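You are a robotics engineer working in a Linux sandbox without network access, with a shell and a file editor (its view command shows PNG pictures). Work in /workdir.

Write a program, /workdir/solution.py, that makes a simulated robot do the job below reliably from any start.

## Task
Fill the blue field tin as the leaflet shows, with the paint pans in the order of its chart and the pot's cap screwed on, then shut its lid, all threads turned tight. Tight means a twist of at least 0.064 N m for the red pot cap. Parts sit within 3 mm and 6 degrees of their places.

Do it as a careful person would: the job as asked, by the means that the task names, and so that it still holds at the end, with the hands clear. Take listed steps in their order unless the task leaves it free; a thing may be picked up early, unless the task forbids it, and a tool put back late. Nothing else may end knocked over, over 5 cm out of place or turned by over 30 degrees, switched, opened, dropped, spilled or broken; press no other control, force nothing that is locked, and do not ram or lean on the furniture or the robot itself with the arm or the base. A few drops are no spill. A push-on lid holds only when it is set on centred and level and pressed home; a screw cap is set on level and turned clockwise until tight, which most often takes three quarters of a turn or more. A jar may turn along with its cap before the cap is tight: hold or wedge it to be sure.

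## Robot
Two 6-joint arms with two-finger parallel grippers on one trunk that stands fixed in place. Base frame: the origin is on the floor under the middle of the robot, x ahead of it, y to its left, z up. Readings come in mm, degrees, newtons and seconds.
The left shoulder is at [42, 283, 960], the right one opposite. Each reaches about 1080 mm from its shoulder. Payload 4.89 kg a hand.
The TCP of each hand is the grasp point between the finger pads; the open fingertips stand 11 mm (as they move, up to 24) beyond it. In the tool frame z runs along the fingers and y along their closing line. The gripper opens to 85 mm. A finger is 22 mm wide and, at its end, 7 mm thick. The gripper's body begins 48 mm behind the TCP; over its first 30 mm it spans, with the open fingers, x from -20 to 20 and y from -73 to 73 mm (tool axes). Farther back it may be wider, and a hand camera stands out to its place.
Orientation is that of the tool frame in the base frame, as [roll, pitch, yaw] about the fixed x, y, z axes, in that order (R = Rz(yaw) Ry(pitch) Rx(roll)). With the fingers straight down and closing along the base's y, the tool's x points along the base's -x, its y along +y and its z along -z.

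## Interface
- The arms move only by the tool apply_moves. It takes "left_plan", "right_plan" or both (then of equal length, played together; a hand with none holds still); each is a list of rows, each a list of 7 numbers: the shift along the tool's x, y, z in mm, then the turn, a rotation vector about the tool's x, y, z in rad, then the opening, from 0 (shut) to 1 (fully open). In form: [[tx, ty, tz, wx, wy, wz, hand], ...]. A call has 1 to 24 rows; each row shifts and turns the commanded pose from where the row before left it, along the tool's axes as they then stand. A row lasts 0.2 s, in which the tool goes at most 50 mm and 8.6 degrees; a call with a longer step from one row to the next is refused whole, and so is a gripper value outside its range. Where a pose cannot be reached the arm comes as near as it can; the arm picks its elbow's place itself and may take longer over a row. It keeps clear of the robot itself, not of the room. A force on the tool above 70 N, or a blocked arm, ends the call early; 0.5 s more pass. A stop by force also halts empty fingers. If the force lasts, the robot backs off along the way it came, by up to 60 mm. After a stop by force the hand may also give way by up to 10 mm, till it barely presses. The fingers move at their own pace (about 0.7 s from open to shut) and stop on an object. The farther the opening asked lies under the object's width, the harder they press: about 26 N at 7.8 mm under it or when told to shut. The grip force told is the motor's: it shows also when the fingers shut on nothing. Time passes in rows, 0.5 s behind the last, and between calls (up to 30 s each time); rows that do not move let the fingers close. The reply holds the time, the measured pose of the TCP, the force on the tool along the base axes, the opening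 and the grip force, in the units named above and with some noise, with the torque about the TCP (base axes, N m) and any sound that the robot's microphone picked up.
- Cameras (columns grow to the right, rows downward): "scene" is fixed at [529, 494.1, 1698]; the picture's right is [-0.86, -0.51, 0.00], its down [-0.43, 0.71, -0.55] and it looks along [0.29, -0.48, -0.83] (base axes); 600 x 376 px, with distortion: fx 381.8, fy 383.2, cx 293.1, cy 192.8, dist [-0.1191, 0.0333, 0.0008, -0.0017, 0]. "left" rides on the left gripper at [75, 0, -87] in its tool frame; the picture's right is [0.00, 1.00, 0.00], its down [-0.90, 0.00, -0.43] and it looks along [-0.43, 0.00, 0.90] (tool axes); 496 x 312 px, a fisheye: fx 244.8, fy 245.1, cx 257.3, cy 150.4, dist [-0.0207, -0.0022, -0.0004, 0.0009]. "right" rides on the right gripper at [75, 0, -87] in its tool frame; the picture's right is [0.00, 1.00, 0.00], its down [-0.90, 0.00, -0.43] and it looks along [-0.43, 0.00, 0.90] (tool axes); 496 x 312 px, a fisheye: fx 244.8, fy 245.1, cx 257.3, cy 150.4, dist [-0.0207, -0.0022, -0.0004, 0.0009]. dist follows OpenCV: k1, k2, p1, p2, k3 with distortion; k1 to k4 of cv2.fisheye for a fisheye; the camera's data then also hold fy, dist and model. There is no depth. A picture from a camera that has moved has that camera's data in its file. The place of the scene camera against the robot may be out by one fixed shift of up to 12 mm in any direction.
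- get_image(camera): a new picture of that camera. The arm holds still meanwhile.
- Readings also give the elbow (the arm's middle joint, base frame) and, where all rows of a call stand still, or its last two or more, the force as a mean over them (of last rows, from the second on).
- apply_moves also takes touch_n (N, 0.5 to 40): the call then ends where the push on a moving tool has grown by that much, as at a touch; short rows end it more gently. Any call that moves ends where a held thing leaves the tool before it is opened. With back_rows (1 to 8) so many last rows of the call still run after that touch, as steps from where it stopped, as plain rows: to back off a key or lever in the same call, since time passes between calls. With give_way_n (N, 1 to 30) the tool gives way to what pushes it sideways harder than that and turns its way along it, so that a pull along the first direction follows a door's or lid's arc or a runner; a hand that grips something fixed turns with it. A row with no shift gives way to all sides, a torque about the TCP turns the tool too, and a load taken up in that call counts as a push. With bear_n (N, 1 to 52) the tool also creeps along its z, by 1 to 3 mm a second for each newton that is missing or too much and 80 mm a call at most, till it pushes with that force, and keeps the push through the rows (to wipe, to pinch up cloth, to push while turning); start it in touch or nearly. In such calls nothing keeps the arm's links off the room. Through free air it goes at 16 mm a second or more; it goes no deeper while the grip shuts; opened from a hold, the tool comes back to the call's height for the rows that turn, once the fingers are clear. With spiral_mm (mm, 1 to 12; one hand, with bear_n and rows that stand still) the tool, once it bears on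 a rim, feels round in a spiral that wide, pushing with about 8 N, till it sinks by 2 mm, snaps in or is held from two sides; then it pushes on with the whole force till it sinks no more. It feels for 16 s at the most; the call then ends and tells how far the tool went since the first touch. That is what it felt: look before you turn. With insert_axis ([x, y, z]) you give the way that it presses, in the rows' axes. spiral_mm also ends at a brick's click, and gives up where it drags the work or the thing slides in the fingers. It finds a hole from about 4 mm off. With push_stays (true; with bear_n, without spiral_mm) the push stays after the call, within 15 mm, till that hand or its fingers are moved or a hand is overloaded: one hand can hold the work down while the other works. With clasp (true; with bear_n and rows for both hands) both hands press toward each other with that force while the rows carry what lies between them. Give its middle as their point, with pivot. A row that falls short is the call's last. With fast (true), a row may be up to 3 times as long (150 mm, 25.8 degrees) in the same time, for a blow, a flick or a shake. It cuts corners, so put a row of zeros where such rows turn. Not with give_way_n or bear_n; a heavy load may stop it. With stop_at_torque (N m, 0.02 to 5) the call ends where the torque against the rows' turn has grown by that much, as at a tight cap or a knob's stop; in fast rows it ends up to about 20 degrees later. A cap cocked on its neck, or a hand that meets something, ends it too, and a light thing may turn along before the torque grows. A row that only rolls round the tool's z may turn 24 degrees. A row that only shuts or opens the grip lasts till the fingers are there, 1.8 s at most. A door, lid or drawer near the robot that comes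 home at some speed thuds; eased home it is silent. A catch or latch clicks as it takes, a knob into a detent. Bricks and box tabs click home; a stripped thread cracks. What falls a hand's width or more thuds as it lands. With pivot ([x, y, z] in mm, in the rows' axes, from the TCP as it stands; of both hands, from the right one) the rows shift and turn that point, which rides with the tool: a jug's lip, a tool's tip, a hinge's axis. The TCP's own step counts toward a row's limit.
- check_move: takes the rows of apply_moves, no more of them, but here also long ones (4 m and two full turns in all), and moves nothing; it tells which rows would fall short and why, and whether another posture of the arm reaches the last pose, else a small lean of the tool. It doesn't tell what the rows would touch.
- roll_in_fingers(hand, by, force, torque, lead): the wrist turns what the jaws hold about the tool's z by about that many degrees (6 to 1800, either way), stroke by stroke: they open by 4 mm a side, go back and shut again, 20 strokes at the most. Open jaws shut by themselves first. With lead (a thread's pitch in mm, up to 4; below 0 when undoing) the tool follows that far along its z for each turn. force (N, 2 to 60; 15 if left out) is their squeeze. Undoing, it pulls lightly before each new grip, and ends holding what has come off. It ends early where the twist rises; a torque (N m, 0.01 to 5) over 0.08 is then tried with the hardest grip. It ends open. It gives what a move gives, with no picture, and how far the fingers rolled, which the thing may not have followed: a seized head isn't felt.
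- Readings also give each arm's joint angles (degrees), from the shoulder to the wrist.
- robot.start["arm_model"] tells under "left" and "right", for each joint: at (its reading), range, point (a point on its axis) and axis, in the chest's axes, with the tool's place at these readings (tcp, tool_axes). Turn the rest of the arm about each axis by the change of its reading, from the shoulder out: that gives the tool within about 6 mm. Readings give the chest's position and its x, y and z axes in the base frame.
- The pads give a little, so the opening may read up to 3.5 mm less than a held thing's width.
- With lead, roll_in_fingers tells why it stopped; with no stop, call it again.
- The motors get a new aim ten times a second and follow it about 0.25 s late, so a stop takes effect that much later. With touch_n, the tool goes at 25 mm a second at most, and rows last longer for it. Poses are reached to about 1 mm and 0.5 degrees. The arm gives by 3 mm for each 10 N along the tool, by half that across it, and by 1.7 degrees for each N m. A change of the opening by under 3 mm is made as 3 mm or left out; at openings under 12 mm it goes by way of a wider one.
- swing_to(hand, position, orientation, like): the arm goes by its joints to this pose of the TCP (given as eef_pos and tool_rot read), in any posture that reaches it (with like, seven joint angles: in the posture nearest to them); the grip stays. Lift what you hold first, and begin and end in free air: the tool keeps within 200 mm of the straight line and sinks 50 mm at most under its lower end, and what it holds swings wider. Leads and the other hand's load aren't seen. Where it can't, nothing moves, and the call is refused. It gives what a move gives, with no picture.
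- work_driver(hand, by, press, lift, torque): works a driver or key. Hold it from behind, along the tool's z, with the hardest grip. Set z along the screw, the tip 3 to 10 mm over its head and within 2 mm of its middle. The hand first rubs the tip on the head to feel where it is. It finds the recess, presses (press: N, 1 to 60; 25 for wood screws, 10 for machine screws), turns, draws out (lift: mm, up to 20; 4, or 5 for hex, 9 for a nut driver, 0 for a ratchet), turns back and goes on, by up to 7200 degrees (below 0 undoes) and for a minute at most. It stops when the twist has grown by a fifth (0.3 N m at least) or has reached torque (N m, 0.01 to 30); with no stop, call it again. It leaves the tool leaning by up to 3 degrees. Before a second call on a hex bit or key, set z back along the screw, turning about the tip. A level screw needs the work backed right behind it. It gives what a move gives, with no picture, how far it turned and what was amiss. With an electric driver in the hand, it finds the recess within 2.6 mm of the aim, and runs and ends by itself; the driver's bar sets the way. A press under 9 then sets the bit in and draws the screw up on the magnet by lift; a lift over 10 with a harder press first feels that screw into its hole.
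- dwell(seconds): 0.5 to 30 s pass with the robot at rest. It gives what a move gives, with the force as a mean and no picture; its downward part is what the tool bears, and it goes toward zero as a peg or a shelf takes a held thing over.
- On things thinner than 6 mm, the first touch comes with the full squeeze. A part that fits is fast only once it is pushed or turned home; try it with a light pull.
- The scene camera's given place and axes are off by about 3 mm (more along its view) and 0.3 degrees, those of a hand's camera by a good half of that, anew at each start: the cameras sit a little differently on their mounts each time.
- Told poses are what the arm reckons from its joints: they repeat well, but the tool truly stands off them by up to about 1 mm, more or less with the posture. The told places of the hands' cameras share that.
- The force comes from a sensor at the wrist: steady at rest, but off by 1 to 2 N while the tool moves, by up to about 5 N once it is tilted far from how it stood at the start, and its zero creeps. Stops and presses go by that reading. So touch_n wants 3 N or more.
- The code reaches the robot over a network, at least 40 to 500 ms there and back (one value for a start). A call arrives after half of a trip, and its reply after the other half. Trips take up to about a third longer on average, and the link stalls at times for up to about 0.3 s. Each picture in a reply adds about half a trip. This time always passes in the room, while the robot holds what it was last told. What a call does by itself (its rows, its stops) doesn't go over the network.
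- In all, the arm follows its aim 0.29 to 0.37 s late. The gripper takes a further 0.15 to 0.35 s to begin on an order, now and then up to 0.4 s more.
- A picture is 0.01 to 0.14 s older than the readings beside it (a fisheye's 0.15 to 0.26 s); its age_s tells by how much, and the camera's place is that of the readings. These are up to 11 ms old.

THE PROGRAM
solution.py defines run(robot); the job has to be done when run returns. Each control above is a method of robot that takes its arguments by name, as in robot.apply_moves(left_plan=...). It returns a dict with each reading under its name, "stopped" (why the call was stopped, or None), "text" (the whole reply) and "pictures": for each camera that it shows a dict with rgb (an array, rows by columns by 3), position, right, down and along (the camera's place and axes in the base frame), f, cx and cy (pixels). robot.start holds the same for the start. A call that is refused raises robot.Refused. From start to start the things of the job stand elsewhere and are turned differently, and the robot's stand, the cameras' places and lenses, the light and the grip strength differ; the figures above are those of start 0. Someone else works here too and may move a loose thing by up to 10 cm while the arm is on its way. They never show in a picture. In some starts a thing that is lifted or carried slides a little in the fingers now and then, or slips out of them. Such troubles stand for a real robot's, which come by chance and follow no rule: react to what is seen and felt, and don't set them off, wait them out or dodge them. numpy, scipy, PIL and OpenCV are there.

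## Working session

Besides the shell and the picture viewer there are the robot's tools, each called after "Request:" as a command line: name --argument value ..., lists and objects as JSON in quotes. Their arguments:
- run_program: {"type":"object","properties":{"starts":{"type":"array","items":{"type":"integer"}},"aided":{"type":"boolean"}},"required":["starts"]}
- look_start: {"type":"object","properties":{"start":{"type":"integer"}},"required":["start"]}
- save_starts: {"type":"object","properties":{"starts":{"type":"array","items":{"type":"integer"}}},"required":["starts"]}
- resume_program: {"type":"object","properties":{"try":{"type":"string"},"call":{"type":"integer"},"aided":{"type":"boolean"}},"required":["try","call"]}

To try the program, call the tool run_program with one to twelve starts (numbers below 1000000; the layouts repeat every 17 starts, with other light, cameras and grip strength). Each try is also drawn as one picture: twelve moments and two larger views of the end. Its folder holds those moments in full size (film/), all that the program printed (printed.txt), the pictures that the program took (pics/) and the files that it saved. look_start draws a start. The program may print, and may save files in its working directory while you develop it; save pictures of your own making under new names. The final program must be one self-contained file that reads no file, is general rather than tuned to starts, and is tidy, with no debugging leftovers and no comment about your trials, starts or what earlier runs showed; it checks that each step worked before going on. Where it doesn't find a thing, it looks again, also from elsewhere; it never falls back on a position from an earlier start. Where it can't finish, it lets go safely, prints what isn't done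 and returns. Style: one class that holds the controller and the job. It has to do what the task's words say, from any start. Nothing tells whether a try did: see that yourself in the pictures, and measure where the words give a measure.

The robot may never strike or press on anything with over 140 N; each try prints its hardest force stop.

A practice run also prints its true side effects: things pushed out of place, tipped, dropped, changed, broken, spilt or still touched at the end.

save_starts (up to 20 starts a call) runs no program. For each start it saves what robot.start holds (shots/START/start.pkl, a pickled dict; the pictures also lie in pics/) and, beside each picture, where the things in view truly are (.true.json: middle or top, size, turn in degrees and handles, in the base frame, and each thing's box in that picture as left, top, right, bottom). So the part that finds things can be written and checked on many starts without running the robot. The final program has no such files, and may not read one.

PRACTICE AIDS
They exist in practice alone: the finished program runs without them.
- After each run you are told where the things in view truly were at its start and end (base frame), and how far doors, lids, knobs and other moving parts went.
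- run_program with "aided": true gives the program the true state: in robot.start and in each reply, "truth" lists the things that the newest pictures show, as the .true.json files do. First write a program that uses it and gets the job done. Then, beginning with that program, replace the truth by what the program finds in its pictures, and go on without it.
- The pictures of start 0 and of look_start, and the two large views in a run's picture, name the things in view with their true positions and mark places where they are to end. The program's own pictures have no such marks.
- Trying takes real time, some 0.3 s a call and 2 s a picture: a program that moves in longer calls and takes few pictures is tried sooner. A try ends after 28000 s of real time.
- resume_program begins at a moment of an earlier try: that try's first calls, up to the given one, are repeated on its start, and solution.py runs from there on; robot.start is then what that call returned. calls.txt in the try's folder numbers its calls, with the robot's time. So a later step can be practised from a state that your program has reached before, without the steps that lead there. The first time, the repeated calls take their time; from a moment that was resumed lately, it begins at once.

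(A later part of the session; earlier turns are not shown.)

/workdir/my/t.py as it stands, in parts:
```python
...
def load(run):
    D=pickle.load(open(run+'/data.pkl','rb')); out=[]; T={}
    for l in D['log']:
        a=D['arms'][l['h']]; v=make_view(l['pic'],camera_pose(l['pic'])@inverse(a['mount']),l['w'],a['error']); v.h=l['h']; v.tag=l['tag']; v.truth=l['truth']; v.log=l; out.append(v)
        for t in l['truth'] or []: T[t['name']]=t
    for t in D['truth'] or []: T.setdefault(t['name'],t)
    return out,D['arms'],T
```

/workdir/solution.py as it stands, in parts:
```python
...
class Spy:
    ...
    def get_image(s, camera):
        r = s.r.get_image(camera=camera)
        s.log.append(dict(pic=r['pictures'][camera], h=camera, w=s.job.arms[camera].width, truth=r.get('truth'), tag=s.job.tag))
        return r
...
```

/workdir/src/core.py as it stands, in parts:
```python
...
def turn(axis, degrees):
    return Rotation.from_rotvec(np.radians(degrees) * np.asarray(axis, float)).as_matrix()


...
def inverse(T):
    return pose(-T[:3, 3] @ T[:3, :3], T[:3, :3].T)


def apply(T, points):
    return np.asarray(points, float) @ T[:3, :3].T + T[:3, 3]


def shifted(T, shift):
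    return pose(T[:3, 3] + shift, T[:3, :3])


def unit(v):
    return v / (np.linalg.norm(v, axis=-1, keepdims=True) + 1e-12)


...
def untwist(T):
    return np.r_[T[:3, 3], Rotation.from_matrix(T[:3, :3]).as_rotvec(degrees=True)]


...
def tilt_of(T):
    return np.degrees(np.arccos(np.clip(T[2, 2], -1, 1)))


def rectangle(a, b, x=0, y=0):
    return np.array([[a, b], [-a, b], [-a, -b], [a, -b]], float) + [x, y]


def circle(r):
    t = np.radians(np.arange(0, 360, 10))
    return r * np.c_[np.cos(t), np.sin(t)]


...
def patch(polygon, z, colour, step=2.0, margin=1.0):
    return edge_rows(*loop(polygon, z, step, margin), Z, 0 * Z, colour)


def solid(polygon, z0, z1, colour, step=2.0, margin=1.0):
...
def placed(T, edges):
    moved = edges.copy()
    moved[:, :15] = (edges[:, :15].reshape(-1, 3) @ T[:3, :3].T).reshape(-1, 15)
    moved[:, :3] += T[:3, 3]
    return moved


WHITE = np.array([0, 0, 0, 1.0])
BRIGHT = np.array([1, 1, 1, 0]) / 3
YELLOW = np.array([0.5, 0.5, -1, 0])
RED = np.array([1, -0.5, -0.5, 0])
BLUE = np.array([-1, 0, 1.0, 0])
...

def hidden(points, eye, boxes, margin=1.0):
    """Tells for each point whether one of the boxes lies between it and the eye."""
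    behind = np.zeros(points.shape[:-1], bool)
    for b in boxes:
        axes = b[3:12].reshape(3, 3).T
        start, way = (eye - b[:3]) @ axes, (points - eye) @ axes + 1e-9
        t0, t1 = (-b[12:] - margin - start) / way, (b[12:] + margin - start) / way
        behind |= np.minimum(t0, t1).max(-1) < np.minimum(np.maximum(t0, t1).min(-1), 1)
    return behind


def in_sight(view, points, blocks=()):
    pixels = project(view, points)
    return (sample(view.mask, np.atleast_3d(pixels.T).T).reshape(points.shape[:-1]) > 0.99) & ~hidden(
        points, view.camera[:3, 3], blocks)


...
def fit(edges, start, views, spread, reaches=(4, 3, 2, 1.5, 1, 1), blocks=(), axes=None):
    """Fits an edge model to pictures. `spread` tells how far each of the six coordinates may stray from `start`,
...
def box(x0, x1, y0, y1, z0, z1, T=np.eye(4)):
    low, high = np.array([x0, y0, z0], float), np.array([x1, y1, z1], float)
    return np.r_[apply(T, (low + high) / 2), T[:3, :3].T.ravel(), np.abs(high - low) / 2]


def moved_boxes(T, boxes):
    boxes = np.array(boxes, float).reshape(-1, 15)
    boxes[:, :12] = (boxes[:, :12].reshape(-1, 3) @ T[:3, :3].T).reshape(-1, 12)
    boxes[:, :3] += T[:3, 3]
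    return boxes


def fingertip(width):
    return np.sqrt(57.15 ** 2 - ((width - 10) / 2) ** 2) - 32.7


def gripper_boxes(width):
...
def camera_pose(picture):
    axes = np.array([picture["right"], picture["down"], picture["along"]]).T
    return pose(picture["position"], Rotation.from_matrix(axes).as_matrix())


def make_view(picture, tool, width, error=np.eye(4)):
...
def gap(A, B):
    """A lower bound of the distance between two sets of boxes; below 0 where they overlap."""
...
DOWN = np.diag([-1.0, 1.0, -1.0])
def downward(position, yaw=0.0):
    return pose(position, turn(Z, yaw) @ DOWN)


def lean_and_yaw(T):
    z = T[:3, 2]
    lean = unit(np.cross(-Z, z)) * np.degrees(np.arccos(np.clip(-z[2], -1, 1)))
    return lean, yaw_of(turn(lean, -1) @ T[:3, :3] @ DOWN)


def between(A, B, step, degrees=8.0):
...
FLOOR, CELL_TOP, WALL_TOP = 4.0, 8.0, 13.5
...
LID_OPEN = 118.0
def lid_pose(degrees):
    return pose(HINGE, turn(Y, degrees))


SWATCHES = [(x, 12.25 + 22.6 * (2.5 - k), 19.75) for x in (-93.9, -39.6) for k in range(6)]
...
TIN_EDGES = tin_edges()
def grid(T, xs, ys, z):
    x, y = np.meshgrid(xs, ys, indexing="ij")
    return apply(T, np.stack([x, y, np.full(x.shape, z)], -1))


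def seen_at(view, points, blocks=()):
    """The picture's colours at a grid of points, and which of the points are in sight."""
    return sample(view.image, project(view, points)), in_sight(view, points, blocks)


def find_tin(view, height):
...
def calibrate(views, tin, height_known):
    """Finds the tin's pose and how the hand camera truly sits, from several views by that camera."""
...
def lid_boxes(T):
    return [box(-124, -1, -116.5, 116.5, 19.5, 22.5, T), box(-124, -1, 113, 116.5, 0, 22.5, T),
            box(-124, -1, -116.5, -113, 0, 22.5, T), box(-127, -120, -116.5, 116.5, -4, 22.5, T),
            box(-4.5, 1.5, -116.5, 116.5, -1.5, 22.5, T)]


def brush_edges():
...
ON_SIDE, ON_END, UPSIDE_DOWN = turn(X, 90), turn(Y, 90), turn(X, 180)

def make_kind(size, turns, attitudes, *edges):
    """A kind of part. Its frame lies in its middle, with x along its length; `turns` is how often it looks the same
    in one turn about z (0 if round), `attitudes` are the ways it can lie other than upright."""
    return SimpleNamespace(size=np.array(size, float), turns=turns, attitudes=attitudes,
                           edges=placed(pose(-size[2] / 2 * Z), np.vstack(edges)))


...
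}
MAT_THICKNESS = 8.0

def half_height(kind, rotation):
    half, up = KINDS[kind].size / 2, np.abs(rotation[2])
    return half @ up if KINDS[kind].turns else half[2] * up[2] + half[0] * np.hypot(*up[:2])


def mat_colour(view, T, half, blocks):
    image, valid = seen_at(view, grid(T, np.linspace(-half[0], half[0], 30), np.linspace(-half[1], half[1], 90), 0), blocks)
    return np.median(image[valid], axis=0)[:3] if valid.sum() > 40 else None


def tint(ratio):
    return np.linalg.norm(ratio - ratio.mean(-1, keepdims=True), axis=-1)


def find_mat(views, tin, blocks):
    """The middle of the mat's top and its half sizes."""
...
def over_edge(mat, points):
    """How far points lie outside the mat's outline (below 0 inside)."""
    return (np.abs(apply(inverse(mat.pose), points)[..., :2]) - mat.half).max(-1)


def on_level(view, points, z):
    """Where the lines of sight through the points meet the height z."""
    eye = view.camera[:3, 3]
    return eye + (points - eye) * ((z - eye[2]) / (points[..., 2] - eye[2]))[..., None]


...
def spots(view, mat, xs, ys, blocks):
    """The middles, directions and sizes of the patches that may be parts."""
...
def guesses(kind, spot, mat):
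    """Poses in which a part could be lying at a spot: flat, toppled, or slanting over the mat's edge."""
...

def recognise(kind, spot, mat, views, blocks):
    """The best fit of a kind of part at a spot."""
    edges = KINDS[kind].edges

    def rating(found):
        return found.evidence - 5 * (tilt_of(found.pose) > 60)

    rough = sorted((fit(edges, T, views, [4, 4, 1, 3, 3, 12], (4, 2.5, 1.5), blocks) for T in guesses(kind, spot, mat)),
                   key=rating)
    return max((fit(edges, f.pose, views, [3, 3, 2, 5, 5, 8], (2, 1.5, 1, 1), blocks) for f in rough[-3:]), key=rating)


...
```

View /workdir/my/a.png

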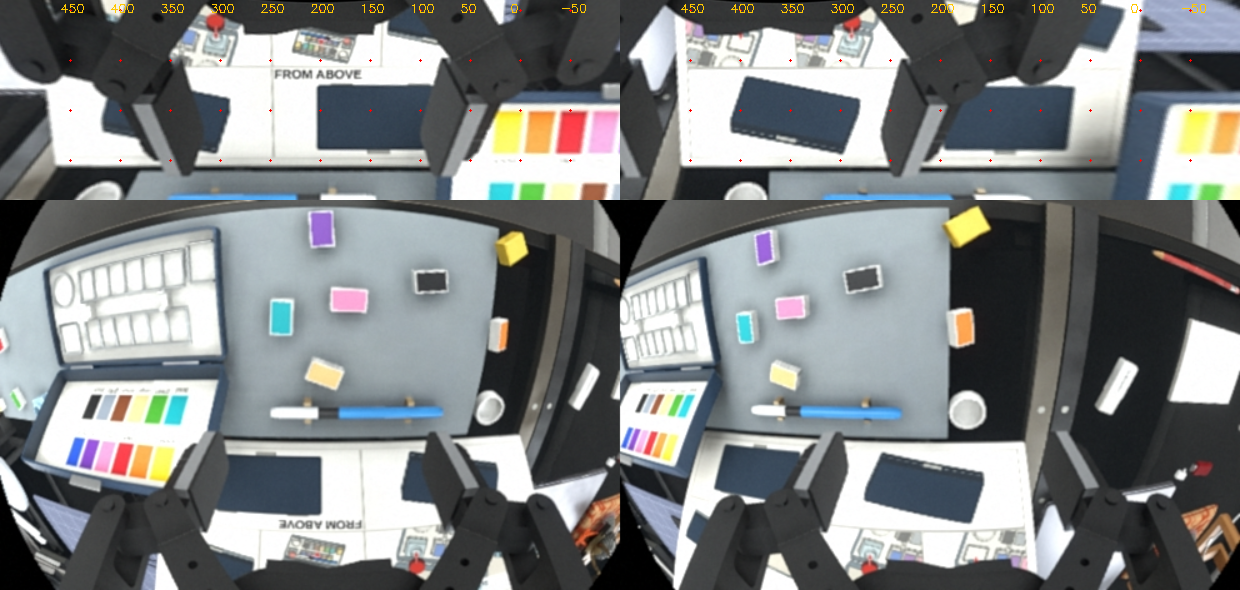

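```bash
cd /workdir; python - <<'E'
s=open('src/core.py').read()
# vectorised occlusion test
i=s.index('def hidden'); j=s.index('def in_sight')
s=s[:i]+'''def hidden(points, eye, boxes, margin=1.0):
    """Tells for each point whether one of the boxes lies between it and the eye."""
    boxes = np.reshape(boxes, (-1, 15))
    axes, half = boxes[:, 3:12].reshape(-1, 3, 3), boxes[:, 12:] + margin
    start = np.einsum("bij,bj->bi", axes, eye - boxes[:, :3])
    way = ((points - eye) @ axes.reshape(-1, 3).T).reshape(*points.shape[:-1], -1, 3) + 1e-9
    middle, span = -start / way, half / np.abs(way)
    return ((middle - span).max(-1) < np.minimum((middle + span).min(-1), 1)).any(-1)


'''+s[j:]
s=s.replace('''    way = ((points - eye) @ axes.reshape(-1, 3).T).reshape(*points.shape[:-1], -1, 3) + 1e-9''','''    way = ((points - eye) @ axes.reshape(-1, 3).T).reshape(*points.shape[:-1], len(boxes), 3) + 1e-9''')
i=s.index('def make_kind'); j=s.index('MAT_THICKNESS = ')
s=s[:i]+'''def make_kind(size, turns, attitudes, reach_down, squeeze, *edges):
    """A kind of part. Its frame lies in its middle, with x along its length. `turns` is how often it looks the same in
    one turn about z (0 if round), `attitudes` are the ways it can lie other than upright, `reach_down` is how far
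    below its middle the fingertips go and `squeeze` how far under its width they are told to shut."""
    half = np.array(size) / 2
    return SimpleNamespace(size=2 * half, turns=turns, attitudes=attitudes, reach_down=reach_down, squeeze=squeeze,
                           edges=placed(pose(-half[2] * Z), np.vstack(edges)), box=box(*np.c_[-half, half].ravel()),
                           alike=[pose(rotation=turn(Z, a)) for a in range(0, 360, 360 // (turns or 24))])


KINDS = {
    "pan": make_kind((30, 19, 13), 2, (ON_SIDE, ON_END, UPSIDE_DOWN), 0.3, 6,
                     patch(rectangle(13.75, 8.25), 12.5, -WHITE), solid(rectangle(15.1, 9.6), 0.8, 13, WHITE)),
    "sponge": make_kind((32, 22, 16), 2, (ON_SIDE, ON_END), 1.5, 4,
                        solid(rectangle(16.1, 11.1), 0.8, 15.3, YELLOW, 2, 2)),
    "dish": make_kind((36, 36, 14), 0, (), 0.8, 6, solid(circle(18.1), 0.8, 14, WHITE), patch(circle(15.3), 14, -WHITE)),
    "pot": make_kind((32, 32, 24), 4, (ON_SIDE,), 5.5, 6,
                     solid(rectangle(16.1, 16.1), 0.6, 15.6, BLUE, 2, 2), patch(circle(8.75), 24, -BRIGHT)),
    "cap": make_kind((28, 28, 12), 0, (ON_SIDE,), 2.0, 6, solid(circle(14), 0.3, 11.7, RED)),
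    "brush": make_kind((170, 11, 11), 1, (), 3.0, 6, brush_edges()),
}
'''+s[j:]
i=s.index('def mat_colour'); j=s.index('def tint')
s=s[:i]+'''def mat_colour(view, mat, blocks):
    """The mat's colour in a view, which serves as that view's grey card; None if too little of it shows."""
    xs, ys = (np.arange(6 - h, h - 6, 6.0) for h in mat.half)
    points = grid(mat.pose, xs, ys, 0)
    image, valid = seen_at(view, points, blocks)
    valid &= np.linalg.norm(points - view.camera[:3, 3], axis=2) < 1.5 * (view.camera[2, 3] - mat.pose[2, 3])
    return np.percentile(image[valid], 60, axis=0)[:3] if valid.sum() > 40 else None


'''+s[j:]
i=s.index('def recognise')
s=s[:i]+'''def brush_guesses(spot, mat):
    for yaw, back, level in itertools.product((0, 180), (0, 22, 32), (11.5, 5.5, -2.5)):
        R = turn(Z, spot.yaw + yaw)
        yield pose(on_level(spot.view, spot.point, mat.pose[2, 3] + level) - back * R[:, 0], R)


def colour_at(view, points, normal, blocks=()):
    """The colour of a small flat area relative to the mat's, and a weight for how well the view shows it."""
    sight = view.camera[:3, 3] - points.mean((0, 1))
    image, valid = seen_at(view, points, blocks)
    if view.mat is None or valid.mean() < 0.6:
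        return np.zeros(3), 0.0
    weight = max(0, unit(sight) @ normal - 0.3) * (150 / np.linalg.norm(sight)) ** 2
    return np.median(image[valid][:, :3], axis=0) / view.mat, weight


def face_colour(T, z, facing, views, blocks=()):
    """The colour round the point z on the z axis of T, or None where no view shows it."""
    points = grid(T, np.linspace(-6, 6, 5), np.linspace(-4, 4, 5), z)
    colours, weights = zip(*(colour_at(view, points, facing * T[:3, 2], blocks) for view in views))
    return np.average(colours, axis=0, weights=weights) if sum(weights) > 0.03 else None


def colour_gap(paint, swatch):
    """How unlike a pan's paint is to a swatch of the chart; paint shines a little."""
    if paint is None:
        return 2.5
    swatch = swatch + 0.09
    return np.hypot(np.linalg.norm(unit(paint) - unit(swatch)) / 0.07, np.log(paint.sum() / swatch.sum()) / 0.2)


def recognise(kind, starts, views, blocks):
    """The best fit of a kind of part from among several rough poses."""
    edges = KINDS[kind].edges

    def rated(found):
        if tilt_of(found.pose) > 60:
            found.evidence -= 5
            base = face_colour(found.pose, -6, -1, views, blocks) if kind == "pan" else None
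            if base is not None and (tint(base) > 0.15 or base.mean() < 0.8):
                found.evidence -= 40
        return found

    rough = [rated(fit(edges, T, views, [4, 4, 1, 3, 3, 12], (4, 2.5, 1.5), blocks)) for T in starts]
    rough.sort(key=lambda f: f.evidence)
    found = max((rated(fit(edges, f.pose, views, [3, 3, 2, 5, 5, 8], (2, 1.5, 1, 1), blocks)) for f in rough[-3:]),
                key=lambda f: f.evidence)
    found.kind, found.paint = kind, face_colour(found.pose, 6, 1, views, blocks)
    return found


def at_rest(kind, T, mat):
    """Corrects a measured pose by what the part must be lying on. Also tells whether it lies flat."""
    R = T[:3, :3]
    up = np.argmax(np.abs(R[2]))
    up = R[:, up] * np.sign(R[2, up])
    slant = np.degrees(np.arccos(min(1, up[2])))
    outside = over_edge(mat, T[:3, 3])
    corners = np.array(list(itertools.product((-0.5, 0.5), repeat=3))) * KINDS[kind].size
    on_mat = outside < -4 or (outside < 4 and slant < 8)
    flat = slant < (13 if on_mat or over_edge(mat, apply(T, corners)).min() > 2 else 6)
    if kind == "brush" or (on_mat and not flat):
        return T, False
    if flat:
        R = turn(unit(np.cross(up, Z)), slant) @ R
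    return pose([*T[:2, 3], mat.pose[2, 3] - (0 if on_mat else MAT_THICKNESS) + half_height(kind, R)], R), flat


def leaflet_boxes(views, mat, blocks):
    """Boxes for the leaflet, where its white foot shows on the slope behind the mat."""
    slope = mat.pose @ pose([mat.half[0] + 16, 0, -MAT_THICKNESS], turn(Y, -52))
    ys = np.arange(-600, 600, 10.0)
    points = grid(slope, np.arange(4, 20, 3.0), ys, 0)
    white = np.zeros(len(ys), bool)
    for view in views:
        image, valid = seen_at(view, points, blocks)
        white |= (valid & (image[..., 3] > view.mat.mean())).mean(0) > 0.7
    ys = ys[ndimage.binary_opening(white, np.ones(5))]
    return [box(-5, 320, ys.min() - 40, ys.max() + 40, -60, 5, slope)] if len(ys) else []


def tin_boxes():
    walls = [box(58.4 * s, 61.3 * s, -116.2, 116.2, 0, WALL_TOP) for s in (1, -1)]
    walls += [box(-61.3, 61.3, 113.5 * s, 116.2 * s, 0, WALL_TOP) for s in (1, -1)]
    cradles = [box(-9.5, 9.5, y - 2.5, y + 2.5, 0, 23.5) for y in (61.9, -38.3)]
    return np.array([box(-59, 59, -114, 114, 0, CELL_TOP), *walls, *cradles, *lid_boxes(lid_pose(LID_OPEN))])


TIN_BOXES = tin_boxes()
POT_PLACE = (29, -87.3)


def make_slots():
    """The places in the tin, in the leaflet's order."""
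    def slot(name, kind, x, y, bottom=FLOOR, yaw=0):
        return SimpleNamespace(name=name, kind=kind, thing=None, swatch=None,
                               pose=pose([x, y, bottom + KINDS[kind].size[2] / 2], turn(Z, yaw)))

    pans = [slot(f"paint pan {k + 1}", "pan", 27.05 if k < 6 else -27.05, 12.15 + 22.62 * (2.5 - k % 6))
            for k in range(12)]
    return pans + [slot("sponge", "sponge", -30, 98.5), slot("dish", "dish", -29.6, -87.3),
                   slot("pot", "pot", *POT_PLACE), slot("cap", "cap", *POT_PLACE, 24.5),
                   slot("brush", "brush", 0, 12, 14.8, 90)]


def grasps(kind, crosswise):
    """Ways to hold a part: a cost, the tool's pose in the part's frame and the width between the fingers."""
    k = KINDS[kind]
    axes = [1] if kind == "brush" else [0, 1] if crosswise and k.turns == 2 else [0]
    shifts = (0, 4, -4, 8.5, -8.5) if k.turns else (0, 4, -4)
    for axis, flip, lean, shift, depth in itertools.product(
            axes, (0, 180) if kind == "brush" else (0,), range(-180, 180, 10), shifts, (0, -2, 2)):
        width = k.size[axis]
        tips = pose(-k.reach_down * Z, turn(Z, 90 - 90 * axis + flip) @ turn(Y, lean) @ DOWN)
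        yield 0.3 * abs(shift) + abs(depth), tips @ pose([shift, 0, depth - fingertip(width)]), width


def lean_of(T):
    return np.degrees(np.arccos(np.clip(-T[2, 2], -1, 1)))


def backed_off(T, distance):
    return shifted(T, -distance * T[:3, 2])
'''
open('src/core.py','w').write(s)
E
cat > src/job.py <<'E'


HANDS = {"left": 1, "right": -1}
CARRY = 34.0
FOUND = 0.5


class Setback(Exception):
    """A step did not go as it should; the text tells what was seen or felt."""


class Packer:
    def __init__(self, robot):
        self.robot = robot
        self.arms = {}
        for name, side in HANDS.items():
            shoulder = np.add(robot.start["chest position"], robot.start["arm_model"][name]["point"][0])
            self.arms[name] = SimpleNamespace(name=name, side=side, shoulder=shoulder, opening=85.0,
                                              error=np.eye(4), level=None, load=None, held=None)
        self.read(robot.start)
        for arm in self.arms.values():
            arm.aim = arm.tool
            arm.mount = inverse(arm.tool) @ camera_pose(robot.start["pictures"][arm.name])
        self.tin = self.mat = self.arm = None
        self.fixtures, self.things, self.slots = [], [], make_slots()
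        self.shut = False

    # ---- moving and looking ----

    def read(self, reply):
        self.reply = reply
        for name, arm in self.arms.items():
            rotation = Rotation.from_euler("xyz", reply[name + "_tool_rot"], degrees=True).as_matrix()
            arm.tool, arm.width = pose(reply[name + "_eef_pos"], rotation), reply[name + "_grip_width"]

    def move(self, arm, *path, step=40.0, degrees=8.0, rest=0, **options):
        """Moves the hand through the poses. Tells whether it got there without a stop."""
        poses = [arm.aim]
        for k, target in enumerate(path):
            poses += poses[-1:] * (k > 0) + between(poses[-1], target, step, degrees)
        poses += poses[-1:] * rest
        steps = [untwist(inverse(a) @ b) for a, b in zip(poses, poses[1:])]
        rows = [[*map(float, d[:3]), *map(float, np.radians(d[3:])), float(arm.opening) / 85] for d in steps]
        for k in range(0, len(rows), 24):
            self.read(self.robot.apply_moves(**{arm.name + "_plan": rows[k:k + 24]}, **options))
            if self.reply["stopped"] or "out of reach" in self.reply["text"]:
                arm.aim = arm.tool
                return False
        arm.aim = arm.tool if "bear_n" in options else poses[-1]
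        return True

    def go(self, arm, *path, **options):
        if not self.move(arm, *path, **options):
            raise Setback(f"the {arm.name} hand did not get through: {self.reply['stopped'] or 'out of reach'}")

    def trim(self, arm):
        """Takes out what the hand is off from its aim."""
        target = arm.aim
        for _ in range(2):
            error = untwist(inverse(arm.tool) @ target)
            if np.linalg.norm(error[:3]) < 0.5 and np.linalg.norm(error[3:]) < 0.7:
                break
            arm.aim = arm.tool
            self.go(arm, target, rest=1)

    def set_grip(self, arm, opening):
        arm.opening = min(85.0, opening)
        self.move(arm, rest=1)

    def look(self, arm):
        picture = self.robot.get_image(camera=arm.name)["pictures"][arm.name]
        view = make_view(picture, camera_pose(picture) @ inverse(arm.mount), arm.width, arm.error)
        view.mat = self.mat and mat_colour(view, self.mat, self.blocks(self.things))
        self.log(arm, picture)  #dev
        return view

    def look_from(self, arm, T, opening=85.0):
        arm.opening = opening
        for _ in range(40):
            if not self.reaches(arm, T):
                T = shifted(T, 8 * unit((arm.shoulder - T[:3, 3]) * [1, 1, 0]))
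        self.travel(arm, T)
        return self.look(arm)

    def reaches(self, arm, T):
        """Whether the arm, with its elbow up, reaches a pose with something to spare."""
        z = T[:3, 2]
        wrist = T[:3, 3] - 242 * z - arm.shoulder
        heading = np.arctan2(wrist[1], wrist[0]) + arm.side * np.arcsin(min(1, 133.9 / np.hypot(*wrist[:2])))
        across = np.array([-np.sin(heading), np.cos(heading), 0])
        link = wrist - 99.7 * unit(np.cross(z, across))
        yaw = lean_and_yaw(T)[1]
        return (np.linalg.norm(np.cross(link, across)) < 808 and abs(yaw) < 170
                and abs(yaw - np.degrees(heading)) < 160)

    def blocks(self, things):
        """The boxes of the tin and of some parts."""
        return np.vstack([moved_boxes(self.tin, TIN_BOXES), *(moved_boxes(t.pose, KINDS[t.kind].box) for t in things)])

    def obstacles(self, *without):
        others = [t for t in self.things if not any(t is w for w in without)]
        return np.vstack([self.blocks(others), *self.fixtures])

    def travel(self, arm, target):
        """Goes to a pose by the first of some ways that keeps the hand and its load clear of everything known."""
        if self.tin is None:
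            return self.go(arm, target, rest=2)
        body, world = gripper_boxes(max(arm.opening, arm.width)), self.obstacles(arm.load)
        if arm.load:
            body = np.vstack([body, moved_boxes(arm.held, KINDS[arm.load.kind].box)])

        def clearance(T):
            return gap(moved_boxes(T, body), world)

        def in_front(T):
            return shifted(T, -max(0, apply(inverse(self.tin), T[:3, 3])[0] + 20) * self.tin[:3, 0])

        start = arm.aim
        need = min(6, clearance(start), clearance(target)) - 0.5
        for rise in (None, 0, 30, 70, 130):
            top = max(start[2, 3], target[2, 3]) + (rise or 0)
            a, b = (T if rise is None else pose([*T[:2, 3], top], T[:3, :3]) for T in (start, target))
            for detour in ([], [in_front(a)], [in_front(b)], [in_front(a), in_front(b)]):
                path = [start, a, *detour, b, target]
                path = [q for p, q in zip(path, path[1:]) if not np.allclose(p, q)] or [target]
                poses = [T for p, q in zip([start] + path, path) for T in between(p, q, 8, 5)]
                if all(clearance(T) > need and (self.reaches(arm, T) or not self.reaches(arm, start)) for T in poses):
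                    return self.go(arm, *path, step=30 if arm.load else 40, rest=2)
        raise Setback(f"the {arm.name} hand has no free way")

    def use(self, arm):
        """Makes room for one arm and takes over the height of the mat as that arm has felt it."""
        if self.arm is not None and self.arm is not arm:
            self.travel(self.arm, self.waiting_pose(self.arm))
        self.arm = arm
        if arm.level is not None:
            self.tin[2, 3] = self.mat.pose[2, 3] = arm.level

    def waiting_pose(self, arm):
        return self.mat.pose @ downward([-90, 340 * arm.side, 160])

    # ---- finding things ----

    def in_tin(self, T):
        return bool((np.abs(apply(inverse(self.tin), T[:3, 3])[:2]) < [62, 117]).all())

    def set_tin(self, tin):
        for thing in self.things:
            if self.in_tin(thing.pose):
                thing.pose = tin @ inverse(self.tin) @ thing.pose
        self.tin = tin

    def search_tin(self, arm):
        """Looks for the tin from high up, from several places if need be."""
        height = arm.level or 760
        for x, y in ((640, 60), (600, -40), (700, 150), (520, 60), (720, -60)):
            found = find_tin(self.look_from(arm, downward([x, y * arm.side, height + 320]), arm.opening), height)
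            self.note("search tin", found.support)  #dev
            if found.support > FOUND:
                found.pose[2, 3] = arm.level or found.pose[2, 3]
                return self.set_tin(found.pose)
        raise Setback("the tin is not to be seen")

    def track_tin(self, arm, view, spread=3.0, height=0.01):
        """Measures the tin's pose anew; fails if it is not where it was."""
        blocks = self.blocks(self.things)[len(TIN_BOXES):]
        found = fit(TIN_EDGES, self.tin, [view], [spread, spread, height, 0.01, 0.01, spread / 2],
                    (5, 3, 2, 1.5, 1, 1), blocks)
        self.note("tin", found.support, untwist(inverse(self.tin) @ found.pose)[[0, 1, 5]])  #dev
        if found.support > FOUND:
            self.set_tin(found.pose)
        return found.support > FOUND

    def calibrate_arm(self, arm):
        """Measures how the hand's camera sits, and feels the height of the tin's floor. Fails if the tin moves."""
        views = []
        for y, z, yaw in ((20, 180, 0), (10, 75, 85), (10, 75, 0), (10, 75, -85)):
            views.append(self.look_from(arm, self.tin @ downward([-20, y * arm.side, z], yaw), 38))
            if not self.track_tin(arm, views[-1], 6, 5):
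                return False
        tin, _, support = calibrate(views, self.tin, False)
        spot = tin @ downward([-27, 0.8, FLOOR + fingertip(38)])
        self.go(arm, shifted(spot, 45 * Z), shifted(spot, 12 * Z), rest=1)
        touched = not self.move(arm, shifted(spot, -10 * Z), step=1.5, touch_n=4)
        tin[2, 3] = arm.tool[2, 3] - fingertip(arm.width) - FLOOR
        self.go(arm, shifted(spot, 45 * Z))
        self.tin, arm.error, support = calibrate(views, tin, True)
        self.note("calibrated", untwist(self.tin), untwist(arm.error), support)  #dev
        views.append(self.look_from(arm, self.tin @ downward([-30, -30 * arm.side, 140])))
        if not (touched and support > FOUND and self.track_tin(arm, views[-1])):
            return False
        arm.level, arm.chart = self.tin[2, 3], (self.tin.copy(), [views[0], views[-1]])
        return True

    def survey_views(self, arm, frame, again=0):
        places = ([(-30, 200, 175, 0), (-30, 370, 175, 0), (30, 285, 175, 0)],
                  [(0, 190, 140, -50), (60, 260, 140, 60), (0, 440, 160, 0), (-50, 300, 140, 0)],
                  [(-50, 60, 190, 0), (50, 200, 170, -70), (40, 420, 170, 40), (-60, 480, 200, 0)])[again % 3]
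        return [self.look_from(arm, frame @ downward([x, y * arm.side, z], yaw * arm.side)) for x, y, z, yaw in places]

    def take_stock(self, arm, views):
        """Replaces what is known of the loose parts on this arm's side by what the views show."""
        views, blocks = [v for v in views if v.mat is not None], self.blocks([])
        seen = []
        for view in views:
            for spot in spots(view, self.mat, np.arange(-160, 135, 1.25), arm.side * np.arange(0, 500, 1.25), blocks):
                if spot.width > 8 and 15 < spot.length < 190 and not self.in_tin(pose(spot.point)) and all(
                        np.linalg.norm(spot.point - s.point) > 6 for s in seen):
                    seen.append(spot)
        found = [recognise("brush", brush_guesses(s, self.mat), views, blocks) for s in seen
                 if s.length > 80 and s.width < 35]
        found += [recognise(kind, guesses(kind, s, self.mat), views, blocks) for s in seen if s.length < 62
                  for kind in KINDS if kind != "brush"]
        self.things = [t for t in self.things if self.in_tin(t.pose) or self.nearest_arm(t) is not arm]
        for thing in sorted(found, key=lambda f: -f.evidence):
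            if thing.support > FOUND and thing.evidence > 8:
                self.add(thing, views)

    def add(self, thing, views):
        """Takes up a newly seen part, unless a known one lies there."""
        shape = moved_boxes(thing.pose, KINDS[thing.kind].box)
        if self.things and gap(shape, self.blocks(self.things)[len(TIN_BOXES):]) < -5:
            return
        if thing.kind != "pan" and any(t.kind == thing.kind for t in self.things):
            return
        self.refit(thing, views, thing.pose)
        self.things.append(thing)
        self.note("found", thing.kind, apply(inverse(self.tin), thing.pose[:3, 3]), tilt_of(thing.pose), thing.support)  #dev

    def refit(self, thing, views, start):
        """Measures the pose of a part that lies still, starting from a near one."""
        blocks = self.blocks([t for t in self.things if t is not thing])
        T, flat = (start, False) if self.in_tin(start) else at_rest(thing.kind, start, self.mat)
        spread = [3, 3, 0.1, 0.1, 0.1, 6] if flat else [3, 3, 0.5, 2, 2, 6]
        found = fit(KINDS[thing.kind].edges, T, views, spread, (5, 3, 2, 1.5, 1, 1), blocks)
        thing.pose, thing.support = found.pose, found.support
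        paint = face_colour(thing.pose, 6, 1, views, blocks)
        thing.paint = thing.paint if paint is None else paint

    def nearest_arm(self, thing):
        return self.arms["left" if apply(inverse(self.mat.pose), thing.pose[:3, 3])[1] > 0 else "right"]

    def prepare(self):
        """Finds the tin, the mat, the leaflet and the parts, and reads the chart in the lid."""
        left, right = self.arms.values()
        for arm in (right, left):
            self.go(arm, downward([460, 420 * arm.side, 1040]))
        self.search_tin(left)
        frame, surveys = self.tin @ pose(40 * X), {}
        for arm in (left, right):
            self.arm = arm
            for attempt in itertools.count():
                if self.calibrate_arm(arm):
                    break
                if attempt == 3:
                    raise Setback("the tin could not be measured")
                self.search_tin(arm)
            surveys[arm.name] = self.survey_views(arm, frame)
            if arm is left:
                self.travel(arm, frame @ downward([-90, 340, 175]))
        views, blocks = sum(surveys.values(), []), self.blocks([])
        self.mat = SimpleNamespace(pose=frame, half=np.array([90, 330]))
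        for view in views:
            view.mat = mat_colour(view, self.mat, blocks)
        self.mat = find_mat(views, frame, blocks)
        self.mat.pose[2, 3] = right.level
        self.fixtures = [box(-400, 600, -900, 900, -50, -MAT_THICKNESS, self.mat.pose),
                         box(*np.c_[-self.mat.half, self.mat.half].ravel(), -MAT_THICKNESS, 0, self.mat.pose),
                         *leaflet_boxes(views, self.mat, blocks)]
        for arm in (left, right):
            self.mat.pose[2, 3] = arm.level
            self.take_stock(arm, surveys[arm.name])
        self.read_chart()
        for thing in self.things:
            if thing.kind == "brush":
                self.fixtures += [box(x - 4, x + 4, -12, 12, -12, 3, thing.pose) for x in (-50, 50)]

    def read_chart(self):
        for slot, (x, y, z) in zip(self.slots, SWATCHES):
            colours = []
            for tin, views in (arm.chart for arm in self.arms.values()):
                for view in views:
                    view.mat = mat_colour(view, self.mat, moved_boxes(tin, TIN_BOXES))
                colours.append(face_colour(tin @ lid_pose(LID_OPEN) @ pose([x, y, 0]), z, -1, views))
            colours = [c for c in colours if c is not None]
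            if not colours:
                raise Setback("the chart in the lid could not be read")
            slot.swatch = np.mean(colours, axis=0)

    def part_for(self, slot):
        """The loose part that belongs in a slot; pans are shared out by their likeness to the chart."""
        loose = [t for t in self.things if t.kind == slot.kind and not any(s.thing is t for s in self.slots)]
        if slot.kind != "pan" or not loose:
            return loose[0] if loose else None
        empty = [s for s in self.slots if s.kind == "pan" and s.thing is None]
        gaps = np.array([[min(5, colour_gap(t.paint, s.swatch)) for t in loose] for s in empty])
        for i, j in zip(*linear_sum_assignment(gaps ** 2)):
            if empty[i] is slot and gaps[i, j] < 4:
                self.note("colour gap", gaps[i, j], np.sort(gaps[i])[:2])  #dev
                return loose[j]

    # ---- planning ----

    def awkwardness(self, arm, T, opening, world, wanted, exits):
        """A cost for having the hand at a pose and leaving it by the given shifts; infinite if it cannot be done."""
        if lean_of(T) > 60 or not all(self.reaches(arm, shifted(T, d)) for d in (0, *exits)):
            return np.inf
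        body = gripper_boxes(opening)
        clearance = min(gap(moved_boxes(shifted(T, d), body), world) for d in (0, *exits))
        if clearance < 0.3:
            return np.inf
        return 3 * max(0, wanted - clearance) + 0.1 * lean_of(T) + 0.005 * abs(lean_and_yaw(T)[1])

    def best_goal(self, arm, grip, width, goals, world):
        """The best of the poses, each with a cost, in which a part held by that grip could be set down."""
        best = (np.inf, None)
        for cost, goal in goals:
            if cost + 0.1 * lean_of(goal @ grip) < best[0]:
                cost += self.awkwardness(arm, goal @ grip, width + 5, world, 2, [15 * Z, 32 * Z])
                best = min(best, (cost, goal), key=lambda b: b[0])
        return best

    def plan(self, arm, thing, goals, crosswise):
        """The best way to take a part so that it can be set down in one of the goals; None if there is none."""
        kind, world = KINDS[thing.kind], self.obstacles(thing)
        world_at_goal = self.obstacles(thing, self.slots[14].thing) if thing.kind == "cap" else world
        options = [(cost + 0.1 * lean_of(thing.pose @ S @ grip), n, S, grip, width)
                   for n, (cost, grip, width) in enumerate(grasps(thing.kind, crosswise)) for S in kind.alike
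                   if lean_of(thing.pose @ S @ grip) <= 60]
        best, places = SimpleNamespace(cost=np.inf), {}
        for cost, n, S, grip, width in sorted(options, key=lambda o: o[0]):
            if cost >= best.cost:
                break
            if n not in places:
                places[n] = self.best_goal(arm, grip, width, goals, world_at_goal)
            T = thing.pose @ S @ grip
            cost += places[n][0] - 0.1 * lean_of(T)
            for margin, extra in ((14, 0), (8, 2), (4, 5)):
                if cost + extra < best.cost:
                    total = cost + extra + self.awkwardness(arm, T, width + margin, world, 3,
                                                            [-20 * T[:3, 2], -45 * T[:3, 2], 20 * Z, 40 * Z])
                    if total < best.cost:
                        best = SimpleNamespace(cost=total, turned=S, grip=grip, width=width, opening=width + margin,
                                               goal=places[n][1])
        return best if best.cost < np.inf else None

    def goals(self, slot):
        place = self.tin @ slot.pose
        if slot.kind == "cap":
            place[:2, 3] = apply(self.slots[14].thing.pose, 12 * Z)[:2]
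        return [(0, place @ S) for S in KINDS[slot.kind].alike]

    def free_spot(self, arm, thing):
        """A place on the mat, on this arm's side, with room to set a part down and take it up again."""
        world = np.vstack([self.blocks([t for t in self.things if t is not thing]), *self.fixtures[2:]])
        points = grid(self.mat.pose, np.arange(-70, 41, 10.0), arm.side * np.arange(150, 331, 10.0), 0).reshape(-1, 3)
        return max(points, key=lambda p: min(70, gap(box(-1, 1, -1, 1, 0, 99, pose(p))[None], world))
                   - 0.02 * np.linalg.norm(p - thing.pose[:3, 3]))

    def staging_goals(self, arm, thing, attitudes):
        """Poses in which to set a part aside; from a slant it drops onto its nearest face by itself."""
        spot, goals = self.free_spot(arm, thing), []
        for slant, axis, yaw, attitude in itertools.product((0, 15, 30), (X, -X, Y, -Y), range(0, 360, 30), attitudes):
            if slant or axis is X:
                R = turn(Z, yaw) @ turn(axis, slant) @ attitude
                goals.append((0.15 * slant, pose(spot + half_height(thing.kind, R) * Z, R)))
        return goals

    # ---- handling ----

    def pick(self, arm, thing, plan, slot):
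        arm.opening = plan.opening
        self.travel(arm, backed_off(thing.pose @ plan.turned @ plan.grip, 45))
        before = thing.pose
        self.refit(thing, [self.look(arm)], before)
        self.note("close look", thing.support, untwist(inverse(before) @ thing.pose))  #dev
        if thing.support < FOUND - 0.1 or np.linalg.norm(thing.pose[:3, 3] - before[:3, 3]) > 8:
            raise Setback(f"the {slot.name} is not where it was")
        if self.part_for(slot) is not thing:
            raise Setback(f"from near by the {slot.name} has another colour")
        target = thing.pose @ plan.turned @ plan.grip
        self.go(arm, backed_off(target, 18), rest=1)
        self.trim(arm)
        self.go(arm, target, step=4, touch_n=6)
        self.trim(arm)
        self.set_grip(arm, plan.width - KINDS[thing.kind].squeeze)
        self.note("gripped", arm.width, self.reply[arm.name + "_grasp_force"], untwist(inverse(target) @ arm.tool))  #dev
        if not plan.width - 4.5 < arm.width < plan.width + 2.5:
            raise Setback(f"the fingers shut to {arm.width:.0f} mm on the {slot.name}")
        off = (inverse(arm.tool) @ target)[:3, 3]
        arm.load, arm.held = thing, shifted(inverse(plan.grip), off * [1, 0, 1])
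        rise = self.tin[2, 3] + CARRY + half_height(thing.kind, thing.pose[:3, :3]) - thing.pose[2, 3]
        self.go(arm, shifted(arm.aim, max(rise, 15) * Z), step=15, rest=2)
        self.track_load(arm, self.look(arm))

    def track_load(self, arm, view):
        """Measures how the held part sits between the fingers."""
        thing, frame = arm.load, view.tool
        down = -frame[2, :3] * [1, 0, 1]
        best = None
        for slid, swung in ((0, 0), (4, 0), (8, 0), (0, 15), (0, -15), (4, 15), (4, -15)):
            start = frame @ pose(arm.held[:3, 3] + slid * down, turn(Y, swung) @ arm.held[:3, :3])
            found = fit(KINDS[thing.kind].edges, start, [view], [2, 0.4, 0.5, 0.5, 3, 1], (5, 3, 2, 1.5, 1, 1),
                        axes=frame[:3, :3])
            if best is None or found.evidence > best.evidence + 4:
                best = found
        self.note("held", best.support, untwist(inverse(frame) @ best.pose @ inverse(pose(rotation=arm.held[:3, :3]))) - [*arm.held[:3, 3], 0, 0, 0])  #dev
        if best.support < FOUND - 0.15:
            raise Setback("the part is not between the fingers as it should be")
        thing.pose, arm.held = best.pose, inverse(frame) @ best.pose

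    def lower(self, arm, target, beyond=3.0):
        """Lowers the load till it touches, and tells how far above the target that was."""
        self.go(arm, pose([*target[:2, 3], arm.aim[2, 3]], target[:3, :3]), rest=1)
        if self.move(arm, shifted(target, 8 * Z), step=5, rest=1, touch_n=5):
            self.trim(arm)
            self.note("over", untwist(inverse(target) @ arm.tool))  #dev
            self.move(arm, shifted(target, -beyond * Z), step=1.5, touch_n=4)
        self.note("lowered", arm.tool[:3, 3] - target[:3, 3], self.reply[arm.name + "_contact_force"])  #dev
        return arm.tool[2, 3] - target[2, 3]

    def release(self, arm, rise=35.0):
        arm.load.pose = arm.tool @ arm.held
        self.set_grip(arm, arm.width + 5)
        arm.load = None
        self.go(arm, shifted(arm.aim, rise * Z), step=10, rest=2)

    def seat_for(self, arm, slot):
        """The pose of the hand that puts its load into the slot."""
        world = self.obstacles(arm.load, self.slots[14].thing if slot.kind == "cap" else None)
        grip = inverse(arm.held)
        goals = [(0.2 * np.linalg.norm(untwist(inverse(arm.aim) @ goal @ grip)[3:]) * self.in_tin(arm.aim), goal)
                 for _, goal in self.goals(slot)]
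        _, goal = self.best_goal(arm, grip, arm.width, goals, world)
        if goal is None:
            raise Setback(f"the {slot.name} does not go in as it is held")
        return goal @ grip

    def hover(self, arm, slot):
        """Brings the load over its slot, and measures both in one picture."""
        rise = CARRY - (slot.pose[2, 3] - KINDS[slot.kind].size[2] / 2) + 8 * (slot.kind == "cap")
        self.travel(arm, shifted(self.seat_for(arm, slot), rise * Z))
        view = self.look(arm)
        self.track_load(arm, view)
        if not self.track_tin(arm, view):
            self.search_tin(arm)
            raise Setback("the tin is not where it was")
        return view

    def insert(self, arm, thing, slot):
        for attempt in range(3):
            self.hover(arm, slot)
            if self.lower(arm, self.seat_for(arm, slot)) < 2:
                break
            self.go(arm, shifted(arm.aim, 20 * Z), step=10)
        else:
            raise Setback(f"the {slot.name} does not go down into its place")
        self.release(arm)
        self.check(thing, slot, [self.look(arm)])

    def check(self, thing, slot, views):
        """Marks the slot as filled if the views show the part sitting in it."""
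        goal = min((goal for _, goal in self.goals(slot)), key=lambda g: np.linalg.norm(untwist(inverse(g) @ thing.pose)))
        blocks = self.blocks([t for t in self.things if t is not thing])
        found = fit(KINDS[thing.kind].edges, goal, views, [2, 2, 0.3, 2, 2, 4], (4, 3, 2, 1.5, 1, 1), blocks)
        off = untwist(inverse(goal) @ found.pose)
        self.note("check", found.support, off)  #dev
        thing.pose = found.pose
        slot.thing = thing

    def set_aside(self, arm, thing, goal):
        target = goal @ inverse(arm.held)
        self.travel(arm, shifted(target, CARRY * Z))
        self.lower(arm, target, 8)
        self.release(arm)
        self.take_stock(arm, self.survey_views(arm, self.mat.pose))

    def bring(self, thing, slot):
        """Takes a part to its slot or, where that cannot be done in one grip, to a place from which it can."""
        arm = self.nearest_arm(thing)
        self.use(arm)
        plan = self.plan(arm, thing, self.goals(slot), False)
        direct = plan is not None
        for attitudes in ([np.eye(3)], [ON_SIDE, ON_SIDE.T]):
            plan = plan or self.plan(arm, thing, self.staging_goals(arm, thing, attitudes), True)
        if plan is None:
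            raise Setback(f"the {slot.name} cannot be taken where it lies")
        self.note("PLAN", slot.name, arm.name, direct, plan.cost, lean_and_yaw(thing.pose @ plan.turned @ plan.grip), lean_and_yaw(plan.goal @ plan.grip))  #dev
        self.pick(arm, thing, plan, slot)
        if direct:
            self.insert(arm, thing, slot)
        else:
            self.set_aside(arm, thing, plan.goal)

    def fill(self, slot):
        for attempt in range(4):
            thing = self.part_for(slot)
            if thing is None:
                raise Setback(f"the {slot.name} was not found")
            self.bring(thing, slot)
            if slot.thing:
                return

    def run(self):
        self.prepare()
        for slot in self.slots[:15]:
            self.fill(slot)
            self.save(slot.name)  #dev
E
cat > src/dev.py <<'E'


import pickle, time, os, traceback
np.set_printoptions(precision=1, suppress=True, linewidth=200)
T0 = time.time(); LOG = []; OUT = []; CALLS = [0]
def _note(self, *a):
    OUT.append('%4d %5.0f ' % (CALLS[0], self.reply.get('clock', 0)) + 'p%-3d ' % (len(LOG) - 1) + ' '.join('%.2f' % x if isinstance(x, float) else str(x).replace('array', '').replace('np.float64', '') for x in a))
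def _log(self, arm, picture):
    LOG.append(dict(pic=picture, h=arm.name, w=arm.width, error=arm.error, mount=arm.mount, call=CALLS[0], truth=self.robot.truth, tin=self.tin, held=arm.held if arm.load else None,
                    things=[(t.kind, t.pose, t is arm.load) for t in self.things], mat=self.mat))
def _save(self, name):
    os.makedirs('state', exist_ok=True)
    for a in self.arms.values(): a.chart = None
    pickle.dump({k: v for k, v in vars(self).items() if k != 'robot'}, open('state/%d.pkl' % CALLS[0], 'wb')); self.note('SAVED', name)
Packer.note, Packer.log, Packer.save = _note, _log, _save
class Spy:
    def __init__(s, r): s.r = r; s.start = r.start; s.Refused = r.Refused; s.truth = None
    def __getattr__(s, n):
        f = getattr(s.r, n)
        def g(**k):
            r = f(**k); CALLS[0] += 1; s.truth = r.get('truth')
            if r.get('stopped') and 'as much as was asked' not in r['stopped'] or 'sound' in r['text'].lower() or 'heard' in r['text'].lower(): OUT.append('%4d      REPLY %s' % (CALLS[0], ' | '.join(l for l in r['text'].split('\n') if not l.startswith(('left_', 'right_', 'chest', 'clock')))[:400]))
            return r
        return g
def run(robot):
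    spy = Spy(robot)
    try:
        if RESUME:
            job = Packer.__new__(Packer); vars(job).update(pickle.load(open(RESUME[0], 'rb'))); job.robot = spy; CALLS[0] = RESUME[1]
            RESUME[2](job)
        else:
            job = Packer(spy); job.run()
    except Exception:
        OUT.append(traceback.format_exc()); print(traceback.format_exc()[-600:])
    finally:
        pickle.dump(LOG, open('log.pkl', 'wb')); open('notes.txt', 'w').write('\n'.join(OUT) + '\n')
        print('real %.0f s, %d calls, %d pictures' % (time.time() - T0, CALLS[0], len(LOG)))
RESUME = None
E
cat > build.sh <<'E'
cd /workdir; cat src/core.py src/job.py src/dev.py $1 > solution.py; python -c "import ast;ast.parse(open('solution.py').read())"
E
sh build.sh; python -c "import solution"
```

```text
(no output)
```

Request:
run_program --starts '[31,17]' --aided true

```text
start 31: the program ran to its end; ended at 174 s after 106 calls; force stops 0; side effects: field red is still touched; picture: runs/014_start31/film.png
truly, at the start (base frame, mm): blue field tin middle [638.0, -5.0, 769.0], turned -90.0 degrees; yellow paint pan middle [768.0, -287.0, 764.0], turned -83.0 degrees; orange paint pan middle [683.0, 262.0, 764.0], turned -136.0 degrees; red paint pan middle [568.0, -367.0, 764.0], turned 140.0 degrees; pink paint pan middle [740.0, 361.0, 764.0], turned -61.0 degrees; purple paint pan middle [579.0, 182.0, 764.0], turned 158.0 degrees; blue paint pan middle [692.0, -390.0, 760.0], turned -147.0 degrees; teal paint pan middle [641.0, 384.0, 756.0], turned 121.0 degrees; green paint pan middle [728.0, -163.0, 764.0], turned 130.0 degrees; beige paint pan middle [710.0, 212.0, 764.0], turned 138.0 degrees; brown paint pan middle [641.0, -194.0, 764.0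], turned -31.0 degrees; grey paint pan middle [687.0, -228.0, 764.0], turned -14.0 degrees; black paint pan middle [654.0, 200.0, 764.0], turned 106.0 degrees; small wiping sponge middle [599.0, 286.0, 766.0], turned 8.0 degrees; little mixing dish middle [675.0, 325.0, 765.0], turned -90.0 degrees; square water pot middle [620.0, -373.0, 770.0], turned 48.0 degrees
truly, at the end (base frame, mm): blue field tin middle [638.0, -5.0, 769.0], turned -90.0 degrees; yellow paint pan middle [664.0, 63.0, 768.0], turned 90.0 degrees; orange paint pan middle [664.0, 41.0, 768.0], turned 90.0 degrees; red paint pan middle [568.0, -366.0, 806.0], turned 143.0 degrees; purple paint pan middle [579.0, 182.0, 764.0], turned 158.0 degrees; blue paint pan middle [692.0, -390.0, 760.0], turned -147.0 degrees; teal paint pan middle [641.0, 384.0, 756.0], turned 121.0 degrees; green paint pan middle [728.0, -163.0, 764.0], turned 130.0 degrees; beige paint pan middle [710.0, 212.0, 764.0], turned 138.0 degrees; brown paint pan middle [641.0, -194.0, 764.0], turned -31.0 degrees; grey paint pan middle [687.0, -228.0, 764.0], turned -14.0 degrees; black paint pan middle [654.0, 200.0, 764.0], turned 106.0 degrees; small wiping sponge middle [599.0, 286.0, 766.0], turned 8.0 degrees; little mixing dish middle [675.0, 325.0, 765.0], turned -90.0 degrees; square water pot middle [620.0, -373.0, 770.0], turned 48.0 degrees; blue water brush middle [752.0, 235.0, 769.0], turned 180.0 degrees
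lution.py", line 1143, in run
    self.fill(slot)
    ~~~~~~~~~^^^^^^
  File "solution.py", line 1136, in fill
    self.bring(thing, slot)
    ~~~~~~~~~~^^^^^^^^^^^^^
  File "solution.py", line 1125, in bring
    self.pick(arm, thing, plan, slot)
    ~~~~~~~~~^^^^^^^^^^^^^^^^^^^^^^^^
  File "solution.py", line 1030, in pick
    self.track_load(arm, self.look(arm))
    ~~~~~~~~~~~~~~~^^^^^^^^^^^^^^^^^^^^^
  File "solution.py", line 1045, in track_load
    raise Setback("the part is not between the fingers as it should be")
<run_path>.Setback: the part is not between the fingers as it should be

real 210 s, 106 calls, 29 pictures

start 17: the program ran to its end; ended at 139 s after 76 calls; force stops 0; side effects: field yellow is still touched; picture: runs/014_start17/film.png
truly, at the start (base frame, mm): blue field tin middle [788.0, -55.0, 769.0], turned -90.0 degrees; yellow paint pan middle [912.0, -415.0, 764.0], turned 11.0 degrees; orange paint pan middle [821.0, 325.0, 760.0], turned -84.0 degrees; red paint pan middle [800.0, -326.0, 764.0], turned -73.0 degrees; pink paint pan middle [795.0, 171.0, 764.0], turned 178.0 degrees; purple paint pan middle [735.0, 148.0, 764.0], turned 93.0 degrees; blue paint pan middle [719.0, -343.0, 764.0], turned -8.0 degrees; teal paint pan middle [810.0, 114.0, 764.0], turned -93.0 degrees; green paint pan middle [897.0, -325.0, 764.0], turned 116.0 degrees; beige paint pan middle [863.0, 151.0, 764.0], turned 159.0 degrees; brown paint pan middle [771.0, -439.0, 759.0], turned -98.0 degrees; grey paint pan middle [801.0, -382.0, 764.0], turned 113.0 degrees; black paint pan middle [775.0, 242.0, 764.0], turned -173.0 degrees; small wiping sponge middle [732.0, 328.0, 763.0], turned 30.0 degrees; little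 mixing dish middle [905.0, 334.0, 757.0], turned 95.0 degrees; square water pot middle [907.0, -246.0, 770.0], turned -78.0 degrees
truly, at the end (base frame, mm): blue field tin middle [788.0, -55.0, 769.0], turned -90.0 degrees; yellow paint pan middle [814.0, 13.0, 791.0], turned 90.0 degrees; orange paint pan middle [821.0, 325.0, 760.0], turned -84.0 degrees; red paint pan middle [800.0, -326.0, 764.0], turned -73.0 degrees; pink paint pan middle [795.0, 171.0, 764.0], turned 178.0 degrees; purple paint pan middle [735.0, 148.0, 764.0], turned 93.0 degrees; blue paint pan middle [719.0, -343.0, 764.0], turned -8.0 degrees; teal paint pan middle [810.0, 114.0, 764.0], turned -93.0 degrees; green paint pan middle [897.0, -325.0, 764.0], turned 116.0 degrees; beige paint pan middle [863.0, 151.0, 764.0], turned 159.0 degrees; brown paint pan middle [771.0, -439.0, 759.0], turned -98.0 degrees; grey paint pan middle [801.0, -382.0, 764.0], turned 113.0 degrees; black paint pan middle [775.0, 242.0, 764.0], turned -173.0 degrees; small wiping sponge middle [732.0, 328.0, 763.0], turned 30.0 degrees; little mixing dish middle [905.0, 334.0, 757.0], turned 95.0 degrees; square water pot middle [907.0, -246.0, 770.0], turned -78.0 degrees
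 (most recent call last):
  File "solution.py", line 1176, in run
    job = Packer(spy); job.run()
                       ~~~~~~~^^
  File "solution.py", line 1143, in run
    self.fill(slot)
    ~~~~~~~~~^^^^^^
  File "solution.py", line 1136, in fill
    self.bring(thing, slot)
    ~~~~~~~~~~^^^^^^^^^^^^^
  File "solution.py", line 1127, in bring
    self.insert(arm, thing, slot)
    ~~~~~~~~~~~^^^^^^^^^^^^^^^^^^
  File "solution.py", line 1093, in insert
    raise Setback(f"the {slot.name} does not go down into its place")
<run_path>.Setback: the paint pan 1 does not go down into its place

real 167 s, 76 calls, 22 pictures
```

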